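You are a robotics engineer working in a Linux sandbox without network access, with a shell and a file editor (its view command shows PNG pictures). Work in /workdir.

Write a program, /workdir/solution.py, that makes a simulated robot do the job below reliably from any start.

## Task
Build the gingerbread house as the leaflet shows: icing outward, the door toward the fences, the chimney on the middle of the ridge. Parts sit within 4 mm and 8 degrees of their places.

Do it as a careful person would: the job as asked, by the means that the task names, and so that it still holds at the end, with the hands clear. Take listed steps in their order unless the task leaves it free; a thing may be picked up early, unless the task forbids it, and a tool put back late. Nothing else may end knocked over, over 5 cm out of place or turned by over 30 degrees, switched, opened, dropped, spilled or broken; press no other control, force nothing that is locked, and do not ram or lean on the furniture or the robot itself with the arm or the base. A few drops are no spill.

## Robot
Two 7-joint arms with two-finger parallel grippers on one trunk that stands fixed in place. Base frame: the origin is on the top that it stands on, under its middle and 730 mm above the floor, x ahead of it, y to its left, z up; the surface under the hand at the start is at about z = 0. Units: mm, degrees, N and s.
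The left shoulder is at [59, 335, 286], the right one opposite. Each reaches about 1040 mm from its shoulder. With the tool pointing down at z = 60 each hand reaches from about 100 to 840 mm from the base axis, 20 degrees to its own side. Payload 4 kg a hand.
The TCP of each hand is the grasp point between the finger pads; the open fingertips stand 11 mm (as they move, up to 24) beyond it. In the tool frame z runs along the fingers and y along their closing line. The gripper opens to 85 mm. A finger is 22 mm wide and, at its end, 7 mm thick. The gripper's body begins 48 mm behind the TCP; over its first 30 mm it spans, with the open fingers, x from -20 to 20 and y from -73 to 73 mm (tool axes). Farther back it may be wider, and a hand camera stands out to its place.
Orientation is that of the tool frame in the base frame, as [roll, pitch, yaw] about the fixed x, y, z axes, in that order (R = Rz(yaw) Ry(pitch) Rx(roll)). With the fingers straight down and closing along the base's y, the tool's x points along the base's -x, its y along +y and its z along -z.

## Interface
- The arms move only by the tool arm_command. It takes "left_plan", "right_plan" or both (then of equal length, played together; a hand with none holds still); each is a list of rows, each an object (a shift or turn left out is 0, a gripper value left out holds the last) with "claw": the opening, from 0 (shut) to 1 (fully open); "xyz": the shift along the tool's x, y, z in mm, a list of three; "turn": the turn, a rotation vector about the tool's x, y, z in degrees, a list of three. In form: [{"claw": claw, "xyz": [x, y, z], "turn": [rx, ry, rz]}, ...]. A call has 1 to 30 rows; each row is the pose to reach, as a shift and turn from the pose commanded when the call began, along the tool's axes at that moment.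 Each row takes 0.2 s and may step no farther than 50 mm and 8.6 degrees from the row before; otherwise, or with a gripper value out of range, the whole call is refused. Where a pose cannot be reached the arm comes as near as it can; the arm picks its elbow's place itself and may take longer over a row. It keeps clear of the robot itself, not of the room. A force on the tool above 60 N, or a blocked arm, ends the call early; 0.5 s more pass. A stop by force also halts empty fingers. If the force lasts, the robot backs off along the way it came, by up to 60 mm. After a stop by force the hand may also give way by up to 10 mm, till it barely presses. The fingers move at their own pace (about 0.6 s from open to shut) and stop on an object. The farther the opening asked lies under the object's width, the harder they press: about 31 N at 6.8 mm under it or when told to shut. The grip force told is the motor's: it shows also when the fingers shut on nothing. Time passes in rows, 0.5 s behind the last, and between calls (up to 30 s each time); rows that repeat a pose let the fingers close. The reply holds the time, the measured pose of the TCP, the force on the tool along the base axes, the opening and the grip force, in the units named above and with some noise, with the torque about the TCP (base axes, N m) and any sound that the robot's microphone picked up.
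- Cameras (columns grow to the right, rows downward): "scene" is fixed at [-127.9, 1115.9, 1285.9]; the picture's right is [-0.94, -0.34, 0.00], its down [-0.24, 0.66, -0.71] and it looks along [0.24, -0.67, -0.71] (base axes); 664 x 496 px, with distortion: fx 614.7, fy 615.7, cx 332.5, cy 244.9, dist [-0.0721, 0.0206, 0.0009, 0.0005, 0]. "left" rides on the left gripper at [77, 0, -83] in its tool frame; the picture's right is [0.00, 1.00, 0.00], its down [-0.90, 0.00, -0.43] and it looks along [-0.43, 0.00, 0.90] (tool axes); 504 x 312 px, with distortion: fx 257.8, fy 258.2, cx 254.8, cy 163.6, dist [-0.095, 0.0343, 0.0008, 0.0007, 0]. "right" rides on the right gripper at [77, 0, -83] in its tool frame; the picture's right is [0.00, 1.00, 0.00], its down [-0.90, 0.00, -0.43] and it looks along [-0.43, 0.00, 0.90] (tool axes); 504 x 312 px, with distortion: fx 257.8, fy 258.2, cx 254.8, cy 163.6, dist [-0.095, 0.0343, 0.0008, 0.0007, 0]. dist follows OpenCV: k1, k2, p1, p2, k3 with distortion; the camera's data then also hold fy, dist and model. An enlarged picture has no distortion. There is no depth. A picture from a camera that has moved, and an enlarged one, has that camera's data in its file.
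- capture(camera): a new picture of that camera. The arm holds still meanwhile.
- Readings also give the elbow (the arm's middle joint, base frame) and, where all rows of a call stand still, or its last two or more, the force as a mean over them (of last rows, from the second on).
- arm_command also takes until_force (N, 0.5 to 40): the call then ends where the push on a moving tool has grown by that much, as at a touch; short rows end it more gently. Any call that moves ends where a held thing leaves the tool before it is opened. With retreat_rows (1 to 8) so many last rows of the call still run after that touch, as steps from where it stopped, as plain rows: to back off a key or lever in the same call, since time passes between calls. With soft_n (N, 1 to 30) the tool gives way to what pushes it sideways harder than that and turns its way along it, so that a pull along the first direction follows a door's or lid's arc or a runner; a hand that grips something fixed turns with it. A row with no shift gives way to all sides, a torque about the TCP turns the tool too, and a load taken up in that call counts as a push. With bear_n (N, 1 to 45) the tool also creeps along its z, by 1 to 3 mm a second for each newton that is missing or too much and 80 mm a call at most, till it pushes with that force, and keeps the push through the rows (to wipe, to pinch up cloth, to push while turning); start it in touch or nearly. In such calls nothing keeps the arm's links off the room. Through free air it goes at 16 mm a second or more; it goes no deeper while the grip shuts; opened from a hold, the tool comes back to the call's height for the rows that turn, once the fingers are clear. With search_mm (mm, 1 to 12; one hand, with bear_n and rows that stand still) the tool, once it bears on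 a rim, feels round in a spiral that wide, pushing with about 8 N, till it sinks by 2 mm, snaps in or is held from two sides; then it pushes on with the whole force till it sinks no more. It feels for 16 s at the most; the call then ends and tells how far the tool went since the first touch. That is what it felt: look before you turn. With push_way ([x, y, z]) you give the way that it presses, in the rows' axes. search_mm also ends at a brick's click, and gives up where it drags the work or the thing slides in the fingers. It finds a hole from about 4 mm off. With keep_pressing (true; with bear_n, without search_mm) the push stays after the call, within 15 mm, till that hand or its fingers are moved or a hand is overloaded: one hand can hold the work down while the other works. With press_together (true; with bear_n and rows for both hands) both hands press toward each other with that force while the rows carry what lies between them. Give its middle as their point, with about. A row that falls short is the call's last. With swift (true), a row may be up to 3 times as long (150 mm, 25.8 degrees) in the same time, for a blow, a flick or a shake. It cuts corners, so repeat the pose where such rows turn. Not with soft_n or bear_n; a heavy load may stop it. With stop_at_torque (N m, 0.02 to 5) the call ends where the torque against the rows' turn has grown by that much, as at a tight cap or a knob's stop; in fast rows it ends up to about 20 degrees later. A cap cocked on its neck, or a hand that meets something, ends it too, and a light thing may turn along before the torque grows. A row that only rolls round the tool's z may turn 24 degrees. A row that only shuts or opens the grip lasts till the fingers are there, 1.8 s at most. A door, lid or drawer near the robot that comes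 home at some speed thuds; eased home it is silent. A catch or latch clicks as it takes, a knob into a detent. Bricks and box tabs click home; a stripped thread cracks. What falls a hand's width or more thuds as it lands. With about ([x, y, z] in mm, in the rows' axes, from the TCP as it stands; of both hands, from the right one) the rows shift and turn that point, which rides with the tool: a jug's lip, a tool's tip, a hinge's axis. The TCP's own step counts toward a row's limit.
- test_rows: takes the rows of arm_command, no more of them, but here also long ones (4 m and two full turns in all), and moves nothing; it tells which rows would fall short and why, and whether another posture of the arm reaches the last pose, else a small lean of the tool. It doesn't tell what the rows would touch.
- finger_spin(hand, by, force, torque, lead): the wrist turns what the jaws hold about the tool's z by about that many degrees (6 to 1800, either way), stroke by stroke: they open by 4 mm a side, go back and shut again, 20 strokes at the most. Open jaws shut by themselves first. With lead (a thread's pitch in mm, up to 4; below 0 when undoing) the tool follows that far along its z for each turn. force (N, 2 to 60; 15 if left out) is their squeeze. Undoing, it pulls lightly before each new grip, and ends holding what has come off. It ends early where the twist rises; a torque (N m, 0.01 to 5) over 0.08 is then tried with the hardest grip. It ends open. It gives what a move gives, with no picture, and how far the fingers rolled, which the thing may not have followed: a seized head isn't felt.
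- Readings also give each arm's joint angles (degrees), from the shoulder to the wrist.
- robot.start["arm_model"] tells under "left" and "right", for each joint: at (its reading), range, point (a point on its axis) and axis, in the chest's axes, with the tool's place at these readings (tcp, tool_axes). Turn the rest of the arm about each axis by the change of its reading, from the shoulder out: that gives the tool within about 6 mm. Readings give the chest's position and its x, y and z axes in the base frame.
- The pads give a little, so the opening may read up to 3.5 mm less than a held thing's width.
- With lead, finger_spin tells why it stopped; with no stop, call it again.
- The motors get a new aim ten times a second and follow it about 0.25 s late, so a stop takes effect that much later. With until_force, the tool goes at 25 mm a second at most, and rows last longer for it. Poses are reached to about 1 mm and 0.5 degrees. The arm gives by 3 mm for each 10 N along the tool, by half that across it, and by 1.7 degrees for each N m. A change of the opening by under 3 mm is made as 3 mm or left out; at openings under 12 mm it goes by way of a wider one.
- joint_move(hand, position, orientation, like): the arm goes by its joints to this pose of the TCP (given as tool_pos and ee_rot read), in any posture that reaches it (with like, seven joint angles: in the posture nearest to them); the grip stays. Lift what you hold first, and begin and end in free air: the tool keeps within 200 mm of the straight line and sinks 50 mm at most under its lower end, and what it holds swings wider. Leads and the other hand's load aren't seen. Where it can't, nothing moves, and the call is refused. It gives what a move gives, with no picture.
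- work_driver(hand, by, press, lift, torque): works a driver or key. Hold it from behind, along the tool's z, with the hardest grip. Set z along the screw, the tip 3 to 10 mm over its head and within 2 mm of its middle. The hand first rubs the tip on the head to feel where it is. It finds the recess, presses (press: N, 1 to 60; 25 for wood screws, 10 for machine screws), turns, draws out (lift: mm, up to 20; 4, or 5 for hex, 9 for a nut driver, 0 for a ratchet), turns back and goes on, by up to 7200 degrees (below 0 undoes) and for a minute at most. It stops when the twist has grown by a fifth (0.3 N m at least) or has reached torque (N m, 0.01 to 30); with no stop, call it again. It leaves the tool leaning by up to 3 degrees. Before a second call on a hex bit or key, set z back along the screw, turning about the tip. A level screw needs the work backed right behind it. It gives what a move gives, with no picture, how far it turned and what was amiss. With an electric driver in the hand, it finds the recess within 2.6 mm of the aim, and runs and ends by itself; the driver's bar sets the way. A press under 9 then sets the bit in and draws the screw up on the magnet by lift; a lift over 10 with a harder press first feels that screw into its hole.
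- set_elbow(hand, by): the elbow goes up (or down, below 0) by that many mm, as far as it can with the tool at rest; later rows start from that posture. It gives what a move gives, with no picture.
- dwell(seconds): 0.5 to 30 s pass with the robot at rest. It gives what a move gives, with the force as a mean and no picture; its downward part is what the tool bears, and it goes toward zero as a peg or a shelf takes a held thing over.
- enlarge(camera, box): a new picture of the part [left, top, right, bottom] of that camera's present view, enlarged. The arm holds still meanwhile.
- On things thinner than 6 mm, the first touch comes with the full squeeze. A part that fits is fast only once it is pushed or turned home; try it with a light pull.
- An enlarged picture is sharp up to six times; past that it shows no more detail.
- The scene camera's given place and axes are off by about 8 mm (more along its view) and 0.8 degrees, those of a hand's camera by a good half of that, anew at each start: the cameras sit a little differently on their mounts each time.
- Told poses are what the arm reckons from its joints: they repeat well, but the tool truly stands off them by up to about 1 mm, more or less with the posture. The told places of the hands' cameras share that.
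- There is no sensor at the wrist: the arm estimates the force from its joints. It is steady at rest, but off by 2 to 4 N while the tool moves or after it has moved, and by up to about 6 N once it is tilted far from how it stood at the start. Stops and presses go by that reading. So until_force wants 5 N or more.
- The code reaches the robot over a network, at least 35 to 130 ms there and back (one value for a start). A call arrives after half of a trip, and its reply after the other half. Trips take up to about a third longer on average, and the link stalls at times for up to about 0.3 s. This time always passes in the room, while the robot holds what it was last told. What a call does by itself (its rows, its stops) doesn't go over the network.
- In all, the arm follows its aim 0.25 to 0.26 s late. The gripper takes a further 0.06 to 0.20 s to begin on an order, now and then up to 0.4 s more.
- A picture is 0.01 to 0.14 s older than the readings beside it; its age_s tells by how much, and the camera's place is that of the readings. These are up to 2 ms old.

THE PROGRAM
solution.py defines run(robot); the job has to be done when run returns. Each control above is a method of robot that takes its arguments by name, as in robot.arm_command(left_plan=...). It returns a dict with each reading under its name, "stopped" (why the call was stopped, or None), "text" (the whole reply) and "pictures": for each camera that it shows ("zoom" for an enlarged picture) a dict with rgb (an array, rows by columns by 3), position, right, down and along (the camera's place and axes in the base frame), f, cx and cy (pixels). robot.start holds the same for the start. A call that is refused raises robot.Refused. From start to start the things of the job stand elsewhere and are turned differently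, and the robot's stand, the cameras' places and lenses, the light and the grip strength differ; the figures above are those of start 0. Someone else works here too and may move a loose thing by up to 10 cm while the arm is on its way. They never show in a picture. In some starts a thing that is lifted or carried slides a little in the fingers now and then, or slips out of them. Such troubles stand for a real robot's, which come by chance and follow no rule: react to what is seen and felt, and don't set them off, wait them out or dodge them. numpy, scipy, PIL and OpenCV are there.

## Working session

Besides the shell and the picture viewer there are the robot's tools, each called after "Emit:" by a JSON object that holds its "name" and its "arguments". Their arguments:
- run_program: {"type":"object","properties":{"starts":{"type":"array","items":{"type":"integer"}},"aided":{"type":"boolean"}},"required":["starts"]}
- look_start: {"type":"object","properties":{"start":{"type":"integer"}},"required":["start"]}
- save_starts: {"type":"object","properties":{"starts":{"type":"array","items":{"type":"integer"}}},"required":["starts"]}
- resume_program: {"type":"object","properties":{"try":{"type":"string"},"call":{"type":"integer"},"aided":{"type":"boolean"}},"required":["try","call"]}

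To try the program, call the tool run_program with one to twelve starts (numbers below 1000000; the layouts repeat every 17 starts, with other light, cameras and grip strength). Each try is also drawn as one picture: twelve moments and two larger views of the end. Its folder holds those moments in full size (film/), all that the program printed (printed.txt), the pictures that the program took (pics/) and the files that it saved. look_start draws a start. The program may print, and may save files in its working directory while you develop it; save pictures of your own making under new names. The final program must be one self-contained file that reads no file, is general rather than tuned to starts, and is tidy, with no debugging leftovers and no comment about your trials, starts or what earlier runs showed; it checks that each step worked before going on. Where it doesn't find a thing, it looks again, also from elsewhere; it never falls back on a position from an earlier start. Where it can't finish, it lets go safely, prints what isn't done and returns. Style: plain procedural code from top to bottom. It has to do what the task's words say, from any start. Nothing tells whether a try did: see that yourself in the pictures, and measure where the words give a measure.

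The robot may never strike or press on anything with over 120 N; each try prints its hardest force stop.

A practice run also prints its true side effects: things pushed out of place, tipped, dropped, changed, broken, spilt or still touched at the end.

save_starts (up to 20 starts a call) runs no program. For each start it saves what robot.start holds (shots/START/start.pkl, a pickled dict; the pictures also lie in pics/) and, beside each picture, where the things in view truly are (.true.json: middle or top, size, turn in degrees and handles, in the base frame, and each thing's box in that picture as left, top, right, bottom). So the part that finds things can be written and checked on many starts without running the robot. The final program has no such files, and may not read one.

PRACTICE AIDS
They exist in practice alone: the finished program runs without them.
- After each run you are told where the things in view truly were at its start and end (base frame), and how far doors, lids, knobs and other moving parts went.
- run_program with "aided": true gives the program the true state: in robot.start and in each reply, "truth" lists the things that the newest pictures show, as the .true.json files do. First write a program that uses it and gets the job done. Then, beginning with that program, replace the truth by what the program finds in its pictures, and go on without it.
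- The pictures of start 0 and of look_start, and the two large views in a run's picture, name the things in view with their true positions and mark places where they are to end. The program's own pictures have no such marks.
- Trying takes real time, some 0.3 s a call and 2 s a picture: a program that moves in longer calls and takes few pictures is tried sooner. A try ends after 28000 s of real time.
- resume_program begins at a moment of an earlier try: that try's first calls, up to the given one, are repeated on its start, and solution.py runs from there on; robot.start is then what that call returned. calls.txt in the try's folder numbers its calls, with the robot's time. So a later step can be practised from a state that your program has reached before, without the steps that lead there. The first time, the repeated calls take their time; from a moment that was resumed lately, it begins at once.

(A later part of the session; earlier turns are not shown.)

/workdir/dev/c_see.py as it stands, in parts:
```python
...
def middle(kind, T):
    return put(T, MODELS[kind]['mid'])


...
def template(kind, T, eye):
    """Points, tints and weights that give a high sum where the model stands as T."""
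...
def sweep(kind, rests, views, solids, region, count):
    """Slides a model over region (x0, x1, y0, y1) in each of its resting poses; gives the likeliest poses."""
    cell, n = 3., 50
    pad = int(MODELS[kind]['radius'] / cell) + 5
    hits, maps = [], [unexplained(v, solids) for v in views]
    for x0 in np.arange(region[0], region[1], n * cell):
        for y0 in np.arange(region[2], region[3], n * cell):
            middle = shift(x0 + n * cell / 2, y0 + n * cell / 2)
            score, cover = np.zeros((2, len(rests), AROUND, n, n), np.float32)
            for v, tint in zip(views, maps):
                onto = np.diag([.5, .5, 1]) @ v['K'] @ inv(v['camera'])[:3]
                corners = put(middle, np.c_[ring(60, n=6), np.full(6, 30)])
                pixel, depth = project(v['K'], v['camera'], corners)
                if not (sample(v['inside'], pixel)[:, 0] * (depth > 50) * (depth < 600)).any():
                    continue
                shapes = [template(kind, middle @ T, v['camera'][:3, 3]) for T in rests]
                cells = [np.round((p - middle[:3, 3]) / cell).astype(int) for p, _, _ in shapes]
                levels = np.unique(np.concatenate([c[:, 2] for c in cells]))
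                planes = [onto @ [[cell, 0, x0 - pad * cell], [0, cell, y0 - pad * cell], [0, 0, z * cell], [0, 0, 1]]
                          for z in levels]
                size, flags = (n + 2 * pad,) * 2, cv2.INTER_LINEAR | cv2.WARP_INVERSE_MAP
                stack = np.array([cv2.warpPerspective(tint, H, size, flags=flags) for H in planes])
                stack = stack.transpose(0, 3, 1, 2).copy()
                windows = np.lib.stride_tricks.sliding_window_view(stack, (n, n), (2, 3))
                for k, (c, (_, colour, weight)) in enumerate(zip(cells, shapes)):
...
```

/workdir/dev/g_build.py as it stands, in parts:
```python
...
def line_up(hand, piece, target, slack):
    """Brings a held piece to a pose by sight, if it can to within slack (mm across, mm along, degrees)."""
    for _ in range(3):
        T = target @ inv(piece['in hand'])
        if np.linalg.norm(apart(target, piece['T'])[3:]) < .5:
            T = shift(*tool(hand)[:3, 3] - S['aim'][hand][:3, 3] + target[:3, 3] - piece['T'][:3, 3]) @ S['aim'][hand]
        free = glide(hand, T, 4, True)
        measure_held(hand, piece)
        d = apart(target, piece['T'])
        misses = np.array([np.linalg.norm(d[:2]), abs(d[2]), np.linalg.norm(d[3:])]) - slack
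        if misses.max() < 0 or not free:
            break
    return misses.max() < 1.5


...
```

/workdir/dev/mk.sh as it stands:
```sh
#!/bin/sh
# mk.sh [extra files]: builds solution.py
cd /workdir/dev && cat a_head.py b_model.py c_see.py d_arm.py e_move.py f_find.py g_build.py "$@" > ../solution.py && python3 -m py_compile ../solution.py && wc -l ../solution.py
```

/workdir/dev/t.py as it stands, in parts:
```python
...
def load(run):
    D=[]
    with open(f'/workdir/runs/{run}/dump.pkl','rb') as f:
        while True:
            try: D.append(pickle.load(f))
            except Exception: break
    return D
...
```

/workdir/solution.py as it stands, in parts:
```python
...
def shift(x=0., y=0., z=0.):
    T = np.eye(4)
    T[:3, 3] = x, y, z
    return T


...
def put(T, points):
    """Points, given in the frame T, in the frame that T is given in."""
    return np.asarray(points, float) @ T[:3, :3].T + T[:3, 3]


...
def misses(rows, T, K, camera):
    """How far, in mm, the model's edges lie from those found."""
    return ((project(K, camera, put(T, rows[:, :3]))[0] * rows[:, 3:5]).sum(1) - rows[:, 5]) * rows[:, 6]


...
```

Emit:
{"name": "run_program", "arguments": {"starts": [1003,1004,1005,1006,1007,1008,1009,1010,1011,1012]}}

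```text
start 1003: the program crashed; ended at 0 s after 0 calls; force stops 0; side effects: none; picture: runs/033_start1003/film.png
truly, at the start (base frame, mm): door gable middle [470.0, 240.0, 76.0], turned -90.0 degrees; window gable middle [472.0, -300.0, 76.0], turned -90.0 degrees; gingerbread wall middle [412.0, 230.0, 49.0], turned -90.0 degrees; gingerbread wall middle [412.0, -290.0, 49.0], turned -90.0 degrees; gingerbread fir middle [357.0, 290.0, 53.0], turned -90.0 degrees; gingerbread fir middle [357.0, -350.0, 53.0], turned -90.0 degrees; gingerbread fence middle [357.0, 180.0, 32.0], turned -90.0 degrees; gingerbread fence middle [357.0, -240.0, 32.0], turned -90.0 degrees; gingerbread roof middle [220.0, 216.0, 25.0], turned 135.0 degrees; gingerbread roof middle [220.0, -282.0, 25.0], turned -8.0 degrees; gingerbread chimney middle [181.0, 346.0, 17.0], turned 172.0 degrees; candy lamp middle [267.0, -385.0, 50.0], turned -90.0 degrees; gingerbread leaflet middle [640.0, 44.0, 133.0], turned -97.0 degrees; slotted base middle [332.0, -30.0, 23.0], turned -90.0 degrees; pastry board middle [357.0, -30.0, 13.0], turned -90.0 degrees; red t-shirt middle [669.0, -317.0, 31.0], its own corners (two of the hem, then the upper outer ends) [[646.0, -346.0, 1.0], [654.0, -283.0, 1.0], [645.0, -230.0, 1.0], [707.0, -356.0, 1.0]], the middle of its top edge [681.0, -295.0, 58.0], 20% lying open
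truly, at the end (base frame, mm): door gable middle [470.0, 240.0, 76.0], turned -90.0 degrees; window gable middle [472.0, -300.0, 76.0], turned -90.0 degrees; gingerbread wall middle [412.0, 230.0, 49.0], turned -90.0 degrees; gingerbread wall middle [412.0, -290.0, 49.0], turned -90.0 degrees; gingerbread fir middle [357.0, 290.0, 53.0], turned -90.0 degrees; gingerbread fir middle [357.0, -350.0, 53.0], turned -90.0 degrees; gingerbread fence middle [357.0, 180.0, 32.0], turned -90.0 degrees; gingerbread fence middle [357.0, -240.0, 32.0], turned -90.0 degrees; gingerbread roof middle [220.0, 216.0, 25.0], turned 135.0 degrees; gingerbread roof middle [220.0, -282.0, 25.0], turned -8.0 degrees; gingerbread chimney middle [181.0, 346.0, 17.0], turned 172.0 degrees; candy lamp middle [267.0, -385.0, 50.0], turned -90.0 degrees; gingerbread leaflet middle [640.0, 44.0, 133.0], turned -97.0 degrees; slotted base middle [332.0, -30.0, 23.0], turned -90.0 degrees; pastry board middle [357.0, -30.0, 13.0], turned -90.0 degrees; red t-shirt middle [669.0, -317.0, 31.0], its own corners (two of the hem, then the upper outer ends) [[646.0, -346.0, 1.0], [654.0, -283.0, 1.0], [645.0, -230.0, 1.0], [707.0, -356.0, 1.0]], the middle of its top edge [681.0, -295.0, 58.0], 20% lying open
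Traceback (most recent call last):
  File "solution.py", line 1795, in run
    get_bearings()
    ~~~~~~~~~~~~^^
  File "solution.py", line 1733, in get_bearings
    S['base'] = find_base()
                ~~~~~~~~~^^
  File "solution.py", line 1107, in find_base
    for _, T in sweep('base', rests, views, [], (150, 600, -225, 225), 4):
                ~~~~~^^^^^^^^^^^^^^^^^^^^^^^^^^^^^^^^^^^^^^^^^^^^^^^^^^^^
  File "solution.py", line 616, in sweep
    if len(kept) < count and all(np.linalg.norm(middle(kind, T) - middle(kind, K)) > 10 for _, K in kept):
                             ~~~^^^^^^^^^^^^^^^^^^^^^^^^^^^^^^^^^^^^^^^^^^^^^^^^^^^^^^^^^^^^^^^^^^^^^^^^^
  File "solution.py", line 616, in <genexpr>
    if len(kept) < count and all(np.linalg.norm(middle(kind, T) - middle(kind, K)) > 10 for _, K in kept):
                                                ~~~~~~^^^^^^^^^
TypeError: 'numpy.ndarray' object is not callable

start 1004: the program crashed; ended at 0 s after 0 calls; force stops 0; side effects: none; picture: runs/033_start1004/film.png
truly, at the start (base frame, mm): door gable middle [470.0, 240.0, 76.0], turned -90.0 degrees; window gable middle [472.0, -300.0, 76.0], turned -90.0 degrees; gingerbread wall middle [412.0, 230.0, 49.0], turned -90.0 degrees; gingerbread wall middle [412.0, -290.0, 49.0], turned -90.0 degrees; gingerbread fir middle [357.0, 290.0, 53.0], turned -90.0 degrees; gingerbread fir middle [357.0, -350.0, 53.0], turned -90.0 degrees; gingerbread fence middle [357.0, 180.0, 32.0], turned -90.0 degrees; gingerbread fence middle [357.0, -240.0, 32.0], turned -90.0 degrees; gingerbread roof middle [260.0, 180.0, 25.0], turned 85.0 degrees; gingerbread roof middle [222.0, -282.0, 25.0], turned -125.0 degrees; gingerbread chimney middle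 [359.0, 350.0, 36.0], turned -33.0 degrees; candy lamp middle [267.0, -385.0, 50.0], turned -90.0 degrees; gingerbread leaflet middle [638.0, -24.0, 133.0], turned -85.0 degrees; slotted base middle [332.0, -30.0, 23.0], turned -90.0 degrees; pastry board middle [357.0, -30.0, 13.0], turned -90.0 degrees; red t-shirt middle [669.0, -317.0, 31.0], its own corners (two of the hem, then the upper outer ends) [[646.0, -346.0, 1.0], [654.0, -283.0, 1.0], [646.0, -230.0, 6.0], [707.0, -356.0, 1.0]], the middle of its top edge [681.0, -296.0, 58.0], 19% lying open
truly, at the end (base frame, mm): door gable middle [470.0, 240.0, 76.0], turned -90.0 degrees; window gable middle [472.0, -300.0, 76.0], turned -90.0 degrees; gingerbread wall middle [412.0, 230.0, 49.0], turned -90.0 degrees; gingerbread wall middle [412.0, -290.0, 49.0], turned -90.0 degrees; gingerbread fir middle [357.0, 290.0, 53.0], turned -90.0 degrees; gingerbread fir middle [357.0, -350.0, 53.0], turned -90.0 degrees; gingerbread fence middle [357.0, 180.0, 32.0], turned -90.0 degrees; gingerbread fence middle [357.0, -240.0, 32.0], turned -90.0 degrees; gingerbread roof middle [260.0, 180.0, 25.0], turned 85.0 degrees; gingerbread roof middle [222.0, -282.0, 25.0], turned -125.0 degrees; gingerbread chimney middle [359.0, 350.0, 36.0], turned -33.0 degrees; candy lamp middle [267.0, -385.0, 50.0], turned -90.0 degrees; gingerbread leaflet middle [638.0, -24.0, 133.0], turned -85.0 degrees; slotted base middle [332.0, -30.0, 23.0], turned -90.0 degrees; pastry board middle [357.0, -30.0, 13.0], turned -90.0 degrees; red t-shirt middle [669.0, -317.0, 31.0], its own corners (two of the hem, then the upper outer ends) [[646.0, -346.0, 1.0], [654.0, -283.0, 1.0], [646.0, -230.0, 6.0], [707.0, -356.0, 1.0]],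 the middle of its top edge [681.0, -296.0, 58.0], 19% lying open
Traceback (most recent call last):
  File "solution.py", line 1795, in run
    get_bearings()
    ~~~~~~~~~~~~^^
  File "solution.py", line 1733, in get_bearings
    S['base'] = find_base()
                ~~~~~~~~~^^
  File "solution.py", line 1107, in find_base
    for _, T in sweep('base', rests, views, [], (150, 600, -225, 225), 4):
                ~~~~~^^^^^^^^^^^^^^^^^^^^^^^^^^^^^^^^^^^^^^^^^^^^^^^^^^^^
  File "solution.py", line 616, in sweep
    if len(kept) < count and all(np.linalg.norm(middle(kind, T) - middle(kind, K)) > 10 for _, K in kept):
                             ~~~^^^^^^^^^^^^^^^^^^^^^^^^^^^^^^^^^^^^^^^^^^^^^^^^^^^^^^^^^^^^^^^^^^^^^^^^^
  File "solution.py", line 616, in <genexpr>
    if len(kept) < count and all(np.linalg.norm(middle(kind, T) - middle(kind, K)) > 10 for _, K in kept):
                                                ~~~~~~^^^^^^^^^
TypeError: 'numpy.ndarray' object is not callable

start 1005: the program crashed; ended at 0 s after 0 calls; force stops 0; side effects: none; picture: runs/033_start1005/film.png
truly, at the start (base frame, mm): door gable middle [470.0, 240.0, 76.0], turned -90.0 degrees; window gable middle [472.0, -300.0, 76.0], turned -90.0 degrees; gingerbread wall middle [412.0, 230.0, 49.0], turned -90.0 degrees; gingerbread wall middle [412.0, -290.0, 49.0], turned -90.0 degrees; gingerbread fir middle [357.0, 290.0, 53.0], turned -90.0 degrees; gingerbread fir middle [357.0, -350.0, 53.0], turned -90.0 degrees; gingerbread fence middle [357.0, 180.0, 32.0], turned -90.0 degrees; gingerbread fence middle [357.0, -240.0, 32.0], turned -90.0 degrees; gingerbread roof middle [260.0, 171.0, 25.0], turned -81.0 degrees; gingerbread roof middle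 [202.0, -254.0, 24.0], turned 135.0 degrees; gingerbread chimney middle [375.0, 356.0, 36.0], turned -31.0 degrees; candy lamp middle [267.0, -385.0, 50.0], turned -90.0 degrees; gingerbread leaflet middle [654.0, 13.0, 133.0], turned -94.0 degrees; red t-shirt middle [669.0, -317.0, 31.0], its own corners (two of the hem, then the upper outer ends) [[646.0, -346.0, 1.0], [654.0, -283.0, 1.0], [645.0, -230.0, 1.0], [707.0, -356.0, 1.0]], the middle of its top edge [681.0, -295.0, 58.0], 20% lying open; slotted base middle [332.0, -30.0, 23.0], turned -90.0 degrees; pastry board middle [357.0, -30.0, 13.0], turned -90.0 degrees
truly, at the end (base frame, mm): door gable middle [470.0, 240.0, 76.0], turned -90.0 degrees; window gable middle [472.0, -300.0, 76.0], turned -90.0 degrees; gingerbread wall middle [412.0, 230.0, 49.0], turned -90.0 degrees; gingerbread wall middle [412.0, -290.0, 49.0], turned -90.0 degrees; gingerbread fir middle [357.0, 290.0, 53.0], turned -90.0 degrees; gingerbread fir middle [357.0, -350.0, 53.0], turned -90.0 degrees; gingerbread fence middle [357.0, 180.0, 32.0], turned -90.0 degrees; gingerbread fence middle [357.0, -240.0, 32.0], turned -90.0 degrees; gingerbread roof middle [260.0, 171.0, 25.0], turned -81.0 degrees; gingerbread roof middle [202.0, -254.0, 24.0], turned 135.0 degrees; gingerbread chimney middle [375.0, 356.0, 36.0], turned -31.0 degrees; candy lamp middle [267.0, -385.0, 50.0], turned -90.0 degrees; gingerbread leaflet middle [654.0, 13.0, 133.0], turned -94.0 degrees; red t-shirt middle [669.0, -317.0, 31.0], its own corners (two of the hem, then the upper outer ends) [[646.0, -346.0, 1.0], [654.0, -283.0, 1.0], [645.0, -230.0, 1.0], [707.0, -356.0, 1.0]], the middle of its top edge [681.0, -295.0, 58.0], 20% lying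 open; slotted base middle [332.0, -30.0, 23.0], turned -90.0 degrees; pastry board middle [357.0, -30.0, 13.0], turned -90.0 degrees
Traceback (most recent call last):
  File "solution.py", line 1795, in run
    get_bearings()
    ~~~~~~~~~~~~^^
  File "solution.py", line 1733, in get_bearings
    S['base'] = find_base()
                ~~~~~~~~~^^
  File "solution.py", line 1107, in find_base
    for _, T in sweep('base', rests, views, [], (150, 600, -225, 225), 4):
                ~~~~~^^^^^^^^^^^^^^^^^^^^^^^^^^^^^^^^^^^^^^^^^^^^^^^^^^^^
  File "solution.py", line 616, in sweep
    if len(kept) < count and all(np.linalg.norm(middle(kind, T) - middle(kind, K)) > 10 for _, K in kept):
                             ~~~^^^^^^^^^^^^^^^^^^^^^^^^^^^^^^^^^^^^^^^^^^^^^^^^^^^^^^^^^^^^^^^^^^^^^^^^^
  File "solution.py", line 616, in <genexpr>
    if len(kept) < count and all(np.linalg.norm(middle(kind, T) - middle(kind, K)) > 10 for _, K in kept):
                                                ~~~~~~^^^^^^^^^
TypeError: 'numpy.ndarray' object is not callable

start 1006: the program crashed; ended at 0 s after 0 calls; force stops 0; side effects: none; picture: runs/033_start1006/film.png
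truly, at the start (base frame, mm): door gable middle [470.0, 240.0, 76.0], turned -90.0 degrees; window gable middle [472.0, -300.0, 76.0], turned -90.0 degrees; gingerbread wall middle [412.0, 230.0, 49.0], turned -90.0 degrees; gingerbread wall middle [412.0, -290.0, 49.0], turned -90.0 degrees; gingerbread fir middle [357.0, 290.0, 53.0], turned -90.0 degrees; gingerbread fir middle [357.0, -350.0, 53.0], turned -90.0 degrees; gingerbread fence middle [357.0, 180.0, 32.0], turned -90.0 degrees; gingerbread fence middle [357.0, -240.0, 32.0], turned -90.0 degrees; gingerbread roof middle [212.0, 216.0, 25.0], turned 158.0 degrees; gingerbread roof middle [230.0, -267.0, 25.0], turned -110.0 degrees; gingerbread chimney middle [357.0, 361.0, 36.0], turned 62.0 degrees; candy lamp middle [267.0, -385.0, 50.0], turned -90.0 degrees; slotted base middle [332.0, -30.0, 23.0], turned -90.0 degrees; pastry board middle [357.0, -30.0, 13.0], turned -90.0 degrees; gingerbread leaflet middle [649.0, -31.0, 133.0], turned -88.0 degrees; red t-shirt middle [669.0, -317.0, 31.0], its own corners (two of the hem, then the upper outer ends) [[646.0, -346.0, 1.0], [654.0, -283.0, 1.0], [645.0, -230.0, 4.0], [707.0, -356.0, 1.0]], the middle of its top edge [681.0, -296.0, 58.0], 19% lying open
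truly, at the end (base frame, mm): door gable middle [470.0, 240.0, 76.0], turned -90.0 degrees; window gable middle [472.0, -300.0, 76.0], turned -90.0 degrees; gingerbread wall middle [412.0, 230.0, 49.0], turned -90.0 degrees; gingerbread wall middle [412.0, -290.0, 49.0], turned -90.0 degrees; gingerbread fir middle [357.0, 290.0, 53.0], turned -90.0 degrees; gingerbread fir middle [357.0, -350.0, 53.0], turned -90.0 degrees; gingerbread fence middle [357.0, 180.0, 32.0], turned -90.0 degrees; gingerbread fence middle [357.0, -240.0, 32.0], turned -90.0 degrees; gingerbread roof middle [212.0, 216.0, 25.0], turned 158.0 degrees; gingerbread roof middle [230.0, -267.0, 25.0], turned -110.0 degrees; gingerbread chimney middle [357.0, 361.0, 36.0], turned 62.0 degrees; candy lamp middle [267.0, -385.0, 50.0], turned -90.0 degrees; slotted base middle [332.0, -30.0, 23.0], turned -90.0 degrees; pastry board middle [357.0, -30.0, 13.0], turned -90.0 degrees; gingerbread leaflet middle [649.0, -31.0, 133.0], turned -88.0 degrees; red t-shirt middle [669.0, -317.0, 31.0], its own corners (two of the hem, then the upper outer ends) [[646.0, -346.0, 1.0], [654.0, -283.0, 1.0], [645.0, -230.0, 4.0], [707.0, -356.0, 1.0]], the middle of its top edge [681.0, -296.0, 58.0], 19% lying open
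Traceback (most recent call last):
  File "solution.py", line 1795, in run
    get_bearings()
    ~~~~~~~~~~~~^^
  File "solution.py", line 1733, in get_bearings
    S['base'] = find_base()
                ~~~~~~~~~^^
  File "solution.py", line 1107, in find_base
    for _, T in sweep('base', rests, views, [], (150, 600, -225, 225), 4):
                ~~~~~^^^^^^^^^^^^^^^^^^^^^^^^^^^^^^^^^^^^^^^^^^^^^^^^^^^^
  File "solution.py", line 616, in sweep
    if len(kept) < count and all(np.linalg.norm(middle(kind, T) - middle(kind, K)) > 10 for _, K in kept):
                             ~~~^^^^^^^^^^^^^^^^^^^^^^^^^^^^^^^^^^^^^^^^^^^^^^^^^^^^^^^^^^^^^^^^^^^^^^^^^
  File "solution.py", line 616, in <genexpr>
    if len(kept) < count and all(np.linalg.norm(middle(kind, T) - middle(kind, K)) > 10 for _, K in kept):
                                                ~~~~~~^^^^^^^^^
TypeError: 'numpy.ndarray' object is not callable

start 1007: the program crashed; ended at 0 s after 0 calls; force stops 0; side effects: none; picture: runs/033_start1007/film.png
truly, at the start (base frame, mm): door gable middle [470.0, 240.0, 76.0], turned -90.0 degrees; window gable middle [472.0, -300.0, 76.0], turned -90.0 degrees; gingerbread wall middle [412.0, 230.0, 49.0], turned -90.0 degrees; gingerbread wall middle [412.0, -290.0, 49.0], turned -90.0 degrees; gingerbread fir middle [357.0, -350.0, 53.0], turned -90.0 degrees; gingerbread fence middle [357.0, 180.0, 32.0], turned -90.0 degrees; gingerbread fence middle [357.0, -240.0, 32.0], turned -90.0 degrees; gingerbread roof middle [201.0, 233.0, 24.0], turned -66.0 degrees; gingerbread roof middle [250.0, -274.0, 25.0], turned 45.0 degrees; candy lamp middle [267.0, -385.0, 50.0], turned -90.0 degrees; gingerbread leaflet middle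 [666.0, -17.0, 133.0], turned -88.0 degrees; pastry board middle [357.0, -30.0, 13.0], turned -90.0 degrees; slotted base middle [332.0, -30.0, 23.0], turned -90.0 degrees; red t-shirt middle [669.0, -317.0, 31.0], its own corners (two of the hem, then the upper outer ends) [[646.0, -346.0, 1.0], [654.0, -283.0, 1.0], [645.0, -230.0, 5.0], [707.0, -356.0, 1.0]], the middle of its top edge [682.0, -296.0, 58.0], 19% lying open
truly, at the end (base frame, mm): door gable middle [470.0, 240.0, 76.0], turned -90.0 degrees; window gable middle [472.0, -300.0, 76.0], turned -90.0 degrees; gingerbread wall middle [412.0, 230.0, 49.0], turned -90.0 degrees; gingerbread wall middle [412.0, -290.0, 49.0], turned -90.0 degrees; gingerbread fir middle [357.0, -350.0, 53.0], turned -90.0 degrees; gingerbread fence middle [357.0, 180.0, 32.0], turned -90.0 degrees; gingerbread fence middle [357.0, -240.0, 32.0], turned -90.0 degrees; gingerbread roof middle [201.0, 233.0, 24.0], turned -66.0 degrees; gingerbread roof middle [250.0, -274.0, 25.0], turned 45.0 degrees; candy lamp middle [267.0, -385.0, 50.0], turned -90.0 degrees; gingerbread leaflet middle [666.0, -17.0, 133.0], turned -88.0 degrees; pastry board middle [357.0, -30.0, 13.0], turned -90.0 degrees; slotted base middle [332.0, -30.0, 23.0], turned -90.0 degrees; red t-shirt middle [669.0, -317.0, 31.0], its own corners (two of the hem, then the upper outer ends) [[646.0, -346.0, 1.0], [654.0, -283.0, 1.0], [645.0, -230.0, 5.0], [707.0, -356.0, 1.0]], the middle of its top edge [682.0, -296.0, 58.0], 19% lying open
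Traceback (most recent call last):
  File "solution.py", line 1795, in run
    get_bearings()
    ~~~~~~~~~~~~^^
  File "solution.py", line 1733, in get_bearings
    S['base'] = find_base()
                ~~~~~~~~~^^
  File "solution.py", line 1107, in find_base
    for _, T in sweep('base', rests, views, [], (150, 600, -225, 225), 4):
                ~~~~~^^^^^^^^^^^^^^^^^^^^^^^^^^^^^^^^^^^^^^^^^^^^^^^^^^^^
  File "solution.py", line 616, in sweep
    if len(kept) < count and all(np.linalg.norm(middle(kind, T) - middle(kind, K)) > 10 for _, K in kept):
                             ~~~^^^^^^^^^^^^^^^^^^^^^^^^^^^^^^^^^^^^^^^^^^^^^^^^^^^^^^^^^^^^^^^^^^^^^^^^^
  File "solution.py", line 616, in <genexpr>
    if len(kept) < count and all(np.linalg.norm(middle(kind, T) - middle(kind, K)) > 10 for _, K in kept):
                                                ~~~~~~^^^^^^^^^
TypeError: 'numpy.ndarray' object is not callable

start 1008: the program crashed; ended at 0 s after 0 calls; force stops 0; side effects: none; picture: runs/033_start1008/film.png
truly, at the start (base frame, mm): door gable middle [420.0, 240.0, 76.0], turned -90.0 degrees; window gable middle [422.0, -300.0, 76.0], turned -90.0 degrees; gingerbread wall middle [362.0, 230.0, 49.0], turned -90.0 degrees; gingerbread wall middle [362.0, -290.0, 49.0], turned -90.0 degrees; gingerbread fir middle [307.0, 290.0, 53.0], turned -90.0 degrees; gingerbread fir middle [307.0, -350.0, 53.0], turned -90.0 degrees; gingerbread fence middle [307.0, 180.0, 32.0], turned -90.0 degrees; gingerbread fence middle [307.0, -240.0, 32.0], turned -90.0 degrees; gingerbread roof middle [162.0, 184.0, 25.0], turned 9.0 degrees; gingerbread roof middle [217.0, -265.0, 25.0], turned 0.0 degrees; gingerbread chimney middle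 [132.0, 284.0, 17.0], turned -135.0 degrees; candy lamp middle [217.0, -385.0, 50.0], turned -90.0 degrees; gingerbread leaflet middle [596.0, 60.0, 133.0], turned -91.0 degrees; red t-shirt middle [619.0, -317.0, 31.0], its own corners (two of the hem, then the upper outer ends) [[596.0, -346.0, 1.0], [604.0, -283.0, 1.0], [595.0, -230.0, 1.0], [657.0, -356.0, 1.0]], the middle of its top edge [631.0, -295.0, 58.0], 20% lying open; slotted base middle [282.0, -30.0, 23.0], turned -90.0 degrees; pastry board middle [307.0, -30.0, 13.0], turned -90.0 degrees
truly, at the end (base frame, mm): door gable middle [420.0, 240.0, 76.0], turned -90.0 degrees; window gable middle [422.0, -300.0, 76.0], turned -90.0 degrees; gingerbread wall middle [362.0, 230.0, 49.0], turned -90.0 degrees; gingerbread wall middle [362.0, -290.0, 49.0], turned -90.0 degrees; gingerbread fir middle [307.0, 290.0, 53.0], turned -90.0 degrees; gingerbread fir middle [307.0, -350.0, 53.0], turned -90.0 degrees; gingerbread fence middle [307.0, 180.0, 32.0], turned -90.0 degrees; gingerbread fence middle [307.0, -240.0, 32.0], turned -90.0 degrees; gingerbread roof middle [162.0, 184.0, 25.0], turned 9.0 degrees; gingerbread roof middle [217.0, -265.0, 25.0], turned 0.0 degrees; gingerbread chimney middle [132.0, 284.0, 17.0], turned -135.0 degrees; candy lamp middle [217.0, -385.0, 50.0], turned -90.0 degrees; gingerbread leaflet middle [596.0, 60.0, 133.0], turned -91.0 degrees; red t-shirt middle [619.0, -317.0, 31.0], its own corners (two of the hem, then the upper outer ends) [[596.0, -346.0, 1.0], [604.0, -283.0, 1.0], [595.0, -230.0, 1.0], [657.0, -356.0, 1.0]], the middle of its top edge [631.0, -295.0, 58.0], 20% lying open; slotted base middle [282.0, -30.0, 23.0], turned -90.0 degrees; pastry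 board middle [307.0, -30.0, 13.0], turned -90.0 degrees
Traceback (most recent call last):
  File "solution.py", line 1795, in run
    get_bearings()
    ~~~~~~~~~~~~^^
  File "solution.py", line 1733, in get_bearings
    S['base'] = find_base()
                ~~~~~~~~~^^
  File "solution.py", line 1107, in find_base
    for _, T in sweep('base', rests, views, [], (150, 600, -225, 225), 4):
                ~~~~~^^^^^^^^^^^^^^^^^^^^^^^^^^^^^^^^^^^^^^^^^^^^^^^^^^^^
  File "solution.py", line 616, in sweep
    if len(kept) < count and all(np.linalg.norm(middle(kind, T) - middle(kind, K)) > 10 for _, K in kept):
                             ~~~^^^^^^^^^^^^^^^^^^^^^^^^^^^^^^^^^^^^^^^^^^^^^^^^^^^^^^^^^^^^^^^^^^^^^^^^^
  File "solution.py", line 616, in <genexpr>
    if len(kept) < count and all(np.linalg.norm(middle(kind, T) - middle(kind, K)) > 10 for _, K in kept):
                                                ~~~~~~^^^^^^^^^
TypeError: 'numpy.ndarray' object is not callable

start 1009: the program crashed; ended at 0 s after 0 calls; force stops 0; side effects: none; picture: runs/033_start1009/film.png
truly, at the start (base frame, mm): door gable middle [470.0, 240.0, 76.0], turned -90.0 degrees; window gable middle [472.0, -300.0, 76.0], turned -90.0 degrees; gingerbread wall middle [412.0, 230.0, 49.0], turned -90.0 degrees; gingerbread wall middle [412.0, -290.0, 49.0], turned -90.0 degrees; gingerbread fir middle [357.0, 290.0, 53.0], turned -90.0 degrees; gingerbread fir middle [357.0, -350.0, 53.0], turned -90.0 degrees; gingerbread fence middle [357.0, 180.0, 32.0], turned -90.0 degrees; gingerbread fence middle [357.0, -240.0, 32.0], turned -90.0 degrees; gingerbread roof middle [267.0, 205.0, 25.0], turned 0.0 degrees; gingerbread roof middle [212.0, -259.0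, 25.0], turned -172.0 degrees; gingerbread chimney middle [302.0, 321.0, 36.0], turned -66.0 degrees; candy lamp middle [267.0, -385.0, 50.0], turned -90.0 degrees; gingerbread leaflet middle [637.0, 102.0, 133.0], turned -96.0 degrees; slotted base middle [332.0, -30.0, 23.0], turned -90.0 degrees; pastry board middle [357.0, -30.0, 13.0], turned -90.0 degrees; red t-shirt middle [669.0, -317.0, 31.0], its own corners (two of the hem, then the upper outer ends) [[646.0, -346.0, 1.0], [654.0, -283.0, 1.0], [645.0, -230.0, 1.0], [707.0, -356.0, 1.0]], the middle of its top edge [681.0, -295.0, 58.0], 20% lying open
truly, at the end (base frame, mm): door gable middle [470.0, 240.0, 76.0], turned -90.0 degrees; window gable middle [472.0, -300.0, 76.0], turned -90.0 degrees; gingerbread wall middle [412.0, 230.0, 49.0], turned -90.0 degrees; gingerbread wall middle [412.0, -290.0, 49.0], turned -90.0 degrees; gingerbread fir middle [357.0, 290.0, 53.0], turned -90.0 degrees; gingerbread fir middle [357.0, -350.0, 53.0], turned -90.0 degrees; gingerbread fence middle [357.0, 180.0, 32.0], turned -90.0 degrees; gingerbread fence middle [357.0, -240.0, 32.0], turned -90.0 degrees; gingerbread roof middle [267.0, 205.0, 25.0], turned 0.0 degrees; gingerbread roof middle [212.0, -259.0, 25.0], turned -172.0 degrees; gingerbread chimney middle [302.0, 321.0, 36.0], turned -66.0 degrees; candy lamp middle [267.0, -385.0, 50.0], turned -90.0 degrees; gingerbread leaflet middle [637.0, 102.0, 133.0], turned -96.0 degrees; slotted base middle [332.0, -30.0, 23.0], turned -90.0 degrees; pastry board middle [357.0, -30.0, 13.0], turned -90.0 degrees; red t-shirt middle [669.0, -317.0, 31.0], its own corners (two of the hem, then the upper outer ends) [[646.0, -346.0, 1.0], [654.0, -283.0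, 1.0], [645.0, -230.0, 1.0], [707.0, -356.0, 1.0]], the middle of its top edge [681.0, -295.0, 58.0], 20% lying open
Traceback (most recent call last):
  File "solution.py", line 1795, in run
    get_bearings()
    ~~~~~~~~~~~~^^
  File "solution.py", line 1733, in get_bearings
    S['base'] = find_base()
                ~~~~~~~~~^^
  File "solution.py", line 1107, in find_base
    for _, T in sweep('base', rests, views, [], (150, 600, -225, 225), 4):
                ~~~~~^^^^^^^^^^^^^^^^^^^^^^^^^^^^^^^^^^^^^^^^^^^^^^^^^^^^
  File "solution.py", line 616, in sweep
    if len(kept) < count and all(np.linalg.norm(middle(kind, T) - middle(kind, K)) > 10 for _, K in kept):
                             ~~~^^^^^^^^^^^^^^^^^^^^^^^^^^^^^^^^^^^^^^^^^^^^^^^^^^^^^^^^^^^^^^^^^^^^^^^^^
  File "solution.py", line 616, in <genexpr>
    if len(kept) < count and all(np.linalg.norm(middle(kind, T) - middle(kind, K)) > 10 for _, K in kept):
                                                ~~~~~~^^^^^^^^^
TypeError: 'numpy.ndarray' object is not callable

start 1010: the program crashed; ended at 0 s after 0 calls; force stops 0; side effects: none; picture: runs/033_start1010/film.png
truly, at the start (base frame, mm): door gable middle [470.0, 240.0, 76.0], turned -90.0 degrees; window gable middle [472.0, -300.0, 76.0], turned -90.0 degrees; gingerbread wall middle [412.0, 230.0, 49.0], turned -90.0 degrees; gingerbread wall middle [412.0, -290.0, 49.0], turned -90.0 degrees; gingerbread fir middle [357.0, 290.0, 53.0], turned -90.0 degrees; gingerbread fir middle [357.0, -350.0, 53.0], turned -90.0 degrees; gingerbread fence middle [357.0, 180.0, 32.0], turned -90.0 degrees; gingerbread fence middle [357.0, -240.0, 32.0], turned -90.0 degrees; gingerbread roof middle [214.0, 216.0, 25.0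], turned 130.0 degrees; gingerbread roof middle [246.0, -250.0, 25.0], turned 118.0 degrees; gingerbread chimney middle [253.0, 351.0, 36.0], turned -168.0 degrees; candy lamp middle [267.0, -385.0, 50.0], turned -90.0 degrees; red t-shirt middle [669.0, -317.0, 31.0], its own corners (two of the hem, then the upper outer ends) [[646.0, -346.0, 1.0], [654.0, -282.0, 1.0], [645.0, -230.0, 4.0], [707.0, -356.0, 1.0]], the middle of its top edge [681.0, -296.0, 58.0], 19% lying open; gingerbread leaflet middle [661.0, -37.0, 133.0], turned -87.0 degrees; folded blue t-shirt middle [633.0, -564.0, 31.0], turned -90.0 degrees; slotted base middle [332.0, -30.0, 23.0], turned -90.0 degrees
truly, at the end (base frame, mm): door gable middle [470.0, 240.0, 76.0], turned -90.0 degrees; window gable middle [472.0, -300.0, 76.0], turned -90.0 degrees; gingerbread wall middle [412.0, 230.0, 49.0], turned -90.0 degrees; gingerbread wall middle [412.0, -290.0, 49.0], turned -90.0 degrees; gingerbread fir middle [357.0, 290.0, 53.0], turned -90.0 degrees; gingerbread fir middle [357.0, -350.0, 53.0], turned -90.0 degrees; gingerbread fence middle [357.0, 180.0, 32.0], turned -90.0 degrees; gingerbread fence middle [357.0, -240.0, 32.0], turned -90.0 degrees; gingerbread roof middle [214.0, 216.0, 25.0], turned 130.0 degrees; gingerbread roof middle [246.0, -250.0, 25.0], turned 118.0 degrees; gingerbread chimney middle [253.0, 351.0, 36.0], turned -168.0 degrees; candy lamp middle [267.0, -385.0, 50.0], turned -90.0 degrees; red t-shirt middle [669.0, -317.0, 31.0], its own corners (two of the hem, then the upper outer ends) [[646.0, -346.0, 1.0], [654.0, -282.0, 1.0], [645.0, -230.0, 4.0], [707.0, -356.0, 1.0]], the middle of its top edge [681.0, -296.0, 58.0], 19% lying open; gingerbread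 leaflet middle [661.0, -37.0, 133.0], turned -87.0 degrees; folded blue t-shirt middle [633.0, -564.0, 31.0], turned -90.0 degrees; slotted base middle [332.0, -30.0, 23.0], turned -90.0 degrees
Traceback (most recent call last):
  File "solution.py", line 1795, in run
    get_bearings()
    ~~~~~~~~~~~~^^
  File "solution.py", line 1733, in get_bearings
    S['base'] = find_base()
                ~~~~~~~~~^^
  File "solution.py", line 1107, in find_base
    for _, T in sweep('base', rests, views, [], (150, 600, -225, 225), 4):
                ~~~~~^^^^^^^^^^^^^^^^^^^^^^^^^^^^^^^^^^^^^^^^^^^^^^^^^^^^
  File "solution.py", line 616, in sweep
    if len(kept) < count and all(np.linalg.norm(middle(kind, T) - middle(kind, K)) > 10 for _, K in kept):
                             ~~~^^^^^^^^^^^^^^^^^^^^^^^^^^^^^^^^^^^^^^^^^^^^^^^^^^^^^^^^^^^^^^^^^^^^^^^^^
  File "solution.py", line 616, in <genexpr>
    if len(kept) < count and all(np.linalg.norm(middle(kind, T) - middle(kind, K)) > 10 for _, K in kept):
                                                ~~~~~~^^^^^^^^^
TypeError: 'numpy.ndarray' object is not callable

start 1011: the program crashed; ended at 0 s after 0 calls; force stops 0; side effects: none; picture: runs/033_start1011/film.png
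truly, at the start (base frame, mm): door gable middle [470.0, 240.0, 76.0], turned -90.0 degrees; window gable middle [472.0, -300.0, 76.0], turned -90.0 degrees; gingerbread wall middle [412.0, 230.0, 49.0], turned -90.0 degrees; gingerbread wall middle [412.0, -290.0, 49.0], turned -90.0 degrees; gingerbread fir middle [357.0, 290.0, 53.0], turned -90.0 degrees; gingerbread fir middle [357.0, -350.0, 53.0], turned -90.0 degrees; gingerbread fence middle [357.0, 180.0, 32.0], turned -90.0 degrees; gingerbread fence middle [357.0, -240.0, 32.0], turned -90.0 degrees; gingerbread roof middle [261.0, 239.0, 25.0], turned -87.0 degrees; gingerbread roof middle [252.0, -262.0, 25.0], turned -166.0 degrees; gingerbread chimney middle [224.0, 150.0, 36.0], turned -95.0 degrees; candy lamp middle [267.0, -385.0, 50.0], turned -90.0 degrees; gingerbread leaflet middle [650.0, 56.0, 133.0], turned -97.0 degrees; slotted base middle [332.0, -30.0, 23.0], turned -90.0 degrees; pastry board middle [357.0, -30.0, 13.0], turned -90.0 degrees; red t-shirt middle [669.0, -317.0, 31.0], its own corners (two of the hem, then the upper outer ends) [[646.0, -346.0, 1.0], [654.0, -283.0, 1.0], [645.0, -230.0, 1.0], [707.0, -356.0, 1.0]], the middle of its top edge [681.0, -295.0, 58.0], 20% lying open
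truly, at the end (base frame, mm): door gable middle [470.0, 240.0, 76.0], turned -90.0 degrees; window gable middle [472.0, -300.0, 76.0], turned -90.0 degrees; gingerbread wall middle [412.0, 230.0, 49.0], turned -90.0 degrees; gingerbread wall middle [412.0, -290.0, 49.0], turned -90.0 degrees; gingerbread fir middle [357.0, 290.0, 53.0], turned -90.0 degrees; gingerbread fir middle [357.0, -350.0, 53.0], turned -90.0 degrees; gingerbread fence middle [357.0, 180.0, 32.0], turned -90.0 degrees; gingerbread fence middle [357.0, -240.0, 32.0], turned -90.0 degrees; gingerbread roof middle [261.0, 239.0, 25.0], turned -87.0 degrees; gingerbread roof middle [252.0, -262.0, 25.0], turned -166.0 degrees; gingerbread chimney middle [224.0, 150.0, 36.0], turned -95.0 degrees; candy lamp middle [267.0, -385.0, 50.0], turned -90.0 degrees; gingerbread leaflet middle [650.0, 56.0, 133.0], turned -97.0 degrees; slotted base middle [332.0, -30.0, 23.0], turned -90.0 degrees; pastry board middle [357.0, -30.0, 13.0], turned -90.0 degrees; red t-shirt middle [669.0, -317.0, 31.0], its own corners (two of the hem, then the upper outer ends) [[646.0, -346.0, 1.0], [654.0, -283.0, 1.0], [645.0, -230.0, 1.0], [707.0, -356.0, 1.0]], the middle of its top edge [681.0, -295.0, 58.0], 20% lying open
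Traceback (most recent call last):
  File "solution.py", line 1795, in run
    get_bearings()
    ~~~~~~~~~~~~^^
  File "solution.py", line 1733, in get_bearings
    S['base'] = find_base()
                ~~~~~~~~~^^
  File "solution.py", line 1107, in find_base
    for _, T in sweep('base', rests, views, [], (150, 600, -225, 225), 4):
                ~~~~~^^^^^^^^^^^^^^^^^^^^^^^^^^^^^^^^^^^^^^^^^^^^^^^^^^^^
  File "solution.py", line 616, in sweep
    if len(kept) < count and all(np.linalg.norm(middle(kind, T) - middle(kind, K)) > 10 for _, K in kept):
                             ~~~^^^^^^^^^^^^^^^^^^^^^^^^^^^^^^^^^^^^^^^^^^^^^^^^^^^^^^^^^^^^^^^^^^^^^^^^^
  File "solution.py", line 616, in <genexpr>
    if len(kept) < count and all(np.linalg.norm(middle(kind, T) - middle(kind, K)) > 10 for _, K in kept):
                                                ~~~~~~^^^^^^^^^
TypeError: 'numpy.ndarray' object is not callable

start 1012: the program crashed; ended at 0 s after 0 calls; force stops 0; side effects: none; picture: runs/033_start1012/film.png
truly, at the start (base frame, mm): door gable middle [470.0, 240.0, 76.0], turned -90.0 degrees; window gable middle [472.0, -300.0, 76.0], turned -90.0 degrees; gingerbread wall middle [412.0, 230.0, 49.0], turned -90.0 degrees; gingerbread wall middle [412.0, -290.0, 49.0], turned -90.0 degrees; gingerbread fir middle [357.0, 290.0, 53.0], turned -90.0 degrees; gingerbread fir middle [357.0, -350.0, 53.0], turned -90.0 degrees; gingerbread fence middle [357.0, 180.0, 32.0], turned -90.0 degrees; gingerbread fence middle [357.0, -240.0, 32.0], turned -90.0 degrees; gingerbread roof middle [214.0, 225.0, 25.0], turned 90.0 degrees; gingerbread roof middle [267.0, -265.0, 25.0], turned 0.0 degrees; gingerbread chimney middle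 [398.0, 353.0, 36.0], turned 156.0 degrees; candy lamp middle [267.0, -385.0, 50.0], turned -90.0 degrees; gingerbread leaflet middle [632.0, 108.0, 133.0], turned -87.0 degrees; slotted base middle [332.0, -30.0, 23.0], turned -90.0 degrees; pastry board middle [357.0, -30.0, 13.0], turned -90.0 degrees; red t-shirt middle [669.0, -317.0, 31.0], its own corners (two of the hem, then the upper outer ends) [[646.0, -346.0, 1.0], [654.0, -283.0, 1.0], [645.0, -230.0, 1.0], [707.0, -356.0, 1.0]], the middle of its top edge [681.0, -295.0, 58.0], 20% lying open
truly, at the end (base frame, mm): door gable middle [470.0, 240.0, 76.0], turned -90.0 degrees; window gable middle [472.0, -300.0, 76.0], turned -90.0 degrees; gingerbread wall middle [412.0, 230.0, 49.0], turned -90.0 degrees; gingerbread wall middle [412.0, -290.0, 49.0], turned -90.0 degrees; gingerbread fir middle [357.0, 290.0, 53.0], turned -90.0 degrees; gingerbread fir middle [357.0, -350.0, 53.0], turned -90.0 degrees; gingerbread fence middle [357.0, 180.0, 32.0], turned -90.0 degrees; gingerbread fence middle [357.0, -240.0, 32.0], turned -90.0 degrees; gingerbread roof middle [214.0, 225.0, 25.0], turned 90.0 degrees; gingerbread roof middle [267.0, -265.0, 25.0], turned 0.0 degrees; gingerbread chimney middle [398.0, 353.0, 36.0], turned 156.0 degrees; candy lamp middle [267.0, -385.0, 50.0], turned -90.0 degrees; gingerbread leaflet middle [632.0, 108.0, 133.0], turned -87.0 degrees; slotted base middle [332.0, -30.0, 23.0], turned -90.0 degrees; pastry board middle [357.0, -30.0, 13.0], turned -90.0 degrees; red t-shirt middle [669.0, -317.0, 31.0], its own corners (two of the hem, then the upper outer ends) [[646.0, -346.0, 1.0], [654.0, -283.0, 1.0], [645.0, -230.0, 1.0], [707.0, -356.0, 1.0]], the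 middle of its top edge [681.0, -295.0, 58.0], 20% lying open
Traceback (most recent call last):
  File "solution.py", line 1795, in run
    get_bearings()
    ~~~~~~~~~~~~^^
  File "solution.py", line 1733, in get_bearings
    S['base'] = find_base()
                ~~~~~~~~~^^
  File "solution.py", line 1107, in find_base
    for _, T in sweep('base', rests, views, [], (150, 600, -225, 225), 4):
                ~~~~~^^^^^^^^^^^^^^^^^^^^^^^^^^^^^^^^^^^^^^^^^^^^^^^^^^^^
  File "solution.py", line 616, in sweep
    if len(kept) < count and all(np.linalg.norm(middle(kind, T) - middle(kind, K)) > 10 for _, K in kept):
                             ~~~^^^^^^^^^^^^^^^^^^^^^^^^^^^^^^^^^^^^^^^^^^^^^^^^^^^^^^^^^^^^^^^^^^^^^^^^^
  File "solution.py", line 616, in <genexpr>
    if len(kept) < count and all(np.linalg.norm(middle(kind, T) - middle(kind, K)) > 10 for _, K in kept):
                                                ~~~~~~^^^^^^^^^
TypeError: 'numpy.ndarray' object is not callable
```

```bash
cd /workdir && python3 - <<'E'
s=open('dev/c_see.py').read()
for a,b in (("            middle = shift(x0 + n","            tile = shift(x0 + n"),("put(middle, np.c_[ring","put(tile, np.c_[ring"),("template(kind, middle @ T","template(kind, tile @ T"),("(p - middle[:3, 3])","(p - tile[:3, 3])")):
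    assert s.count(a)==1,a
    s=s.replace(a,b)
open('dev/c_see.py','w').write(s)
E
dev/mk.sh && python3 - <<'E'
import ast,builtins
t=ast.parse(open('/workdir/solution.py').read())
funcs={n.name for n in t.body if isinstance(n,(ast.FunctionDef,ast.ClassDef))}
glob=set(funcs)|set(dir(builtins))
for n in t.body:
    if isinstance(n,ast.Assign): glob|={x.id for tg in n.targets for x in ast.walk(tg) if isinstance(x,ast.Name)}
    if isinstance(n,(ast.Import,ast.ImportFrom)): glob|={a.asname or a.name for a in n.names}
for f in t.body:
    if isinstance(f,ast.FunctionDef):
        st={n.id for n in ast.walk(f) if isinstance(n,ast.Name) and isinstance(n.ctx,ast.Store)}|{a.arg for a in ast.walk(f) if isinstance(a,ast.arg)}
        inner={n.name for n in ast.walk(f) if isinstance(n,ast.FunctionDef)}|{h.name for h in ast.walk(f) if isinstance(h,ast.ExceptHandler)}
        called={n.func.id for n in ast.walk(f) if isinstance(n,ast.Call) and isinstance(n.func,ast.Name)}
        ld={n.id for n in ast.walk(f) if isinstance(n,ast.Name) and isinstance(n.ctx,ast.Load)}
        if st&funcs: print(f.name,'shadows',st&funcs,'CALLED' if st&funcs&called else '')
        if ld-st-glob-inner: print(f.name,'UNDEFINED',ld-st-glob-inner)
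E
ls shots | head -3; cat dev/t.py | head -40
```

```text
1814 ../solution.py
line_up shadows {'misses'} 
0
1
10
import sys, pickle, time
src=''.join(open('/workdir/dev/'+f).read() for f in ('a_head.py','b_model.py','c_see.py','d_arm.py','e_move.py','f_find.py','g_build.py'))
exec(compile(src,'sol','exec'))
np.set_printoptions(precision=2,suppress=True,linewidth=180)
def reset():
    S['mount']={h:np.zeros(6) for h in SIDE}; S['balance']={h:np.ones(3,np.float32) for h in SIDE}
def views_of(s):
    V=pickle.load(open(f'/workdir/runs/008_start{s}/views.pkl','rb')); out=[]
    for x in V:
        S['reading']=x['reading']; v=make_view(x['pic'],x['hand'],np.vstack([arm_balls(h) for h in SIDE]+[STAND])); v['tag']=x['tag']; v['truth']=x['truth']; v['zoom']='dist' not in x['pic']; out.append(v)
    return out
KIND={'door gable':'door gable','window gable':'window gable','gingerbread wall':'wall','gingerbread fir':'fir','gingerbread fence':'fence','gingerbread roof':'roof','gingerbread chimney':'chimney','candy lamp':'lamp','slotted base':'base'}
def true_parts(views):
    out={}
    for v in views:
        for t in v['truth']:
            k=KIND.get(t['name'])
            if k: out[(k,tuple(t['centre']))]=t
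    res=[]
    for (k,c),t in out.items():
        if k=='base': T=shift(c[0],c[1],34)
        elif k in('roof','chimney'): T=shift(*c)@turn(z=t['yaw'])@(turn(z=90) if k=='chimney' else np.eye(4))@shift(*-MODELS[k]['mid'])
        else: T=shift(c[0]+(2 if k=='door gable' else 0),c[1],12)
        res.append((k,T,t))
    return res
def draw(view,items,solids=[],crop=None,found=True):
    im=view['image'][...,::-1].copy(); pts=[]
    z=1
    for kind,T in items:
        rows=match(kind,T,view,solids,1.5)
        if not len(rows): continue
        px=project(view['K'],view['camera'],put(T,rows[:,:3]))[0]; e=misses(rows,T,view['K'],view['camera']); pts.append(np.c_[px,e,rows[:,7]])
    if not pts: return im if not crop else np.zeros((crop,crop,3),np.uint8)
    pts=np.vstack(pts); o=np.zeros(2)
    if crop:
        c=(pts[:,:2].max(0)+pts[:,:2].min(0))/2; h=np.ptp(pts[:,:2],axis=0).max()/2*1.15+10; z=crop/2/h; o=c-h
        im=cv2.warpAffine(im,np.array([[z,0,-o[0]*z],[0,z,-o[1]*z]]),(crop,crop),flags=cv2.INTER_CUBIC)
    for u,w,e,s in pts:
        col=(255,0,255) if s<.1 else (0,255,0) if abs(e)<.5 else (255,255,0) if e>0 else (255,0,0)
        cv2.circle(im,(int((u-o[0])*z*16),int((w-o[1])*z*16)),20,col,-1,cv2.LINE_AA,4)
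```

```bash
cd /workdir && python3 - <<'E'
s=open('dev/g_build.py').read()
s=s.replace("misses = np.array([np.linalg.norm(d[:2])","excess = np.array([np.linalg.norm(d[:2])").replace("if misses.max() < 0","if excess.max() < 0").replace("return misses.max() < 1.5","return excess.max() < 1.5")
open('dev/g_build.py','w').write(s)
E
dev/mk.sh && grep -n "misses\|excess" solution.py | cut -c1-110 && python3 - <<'E'
import pickle,runpy,time
class R:
    class Refused(Exception): pass
    start=pickle.load(open('/workdir/shots/0/start.pkl','rb'))
    def __getattr__(s,n):
        def f(**k): raise R.Refused('stub refuses '+n)
        return f
t=time.time(); g=runpy.run_path('/workdir/solution.py'); g['run'](R()); print(g['run'].__globals__['S'].get('base',[0]*4)[:3,3], time.time()-t)
E
```

```text
1814 ../solution.py
438:def misses(rows, T, K, camera):
469:            return np.concatenate([misses(rows, pose, v['K'], v['camera']) for rows, v in found])
491:            return np.concatenate([misses(rows, pose, views[i]['K'], camera(x, i)) for i, rows in enumerat
1615:        excess = np.array([np.linalg.norm(d[:2]), abs(d[2]), np.linalg.norm(d[3:])]) - slack
1616:        if excess.max() < 0 or not free:
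1618:    return excess.max() < 1.5
stub refuses joint_move
stub refuses joint_move
Not done: door gable, window gable, left wall, right wall, left roof, right roof, chimney, left fir, right fir, lamp, left fence, right fence
[333.68712061 -29.57698171  34.        ] 1.3064160346984863
```

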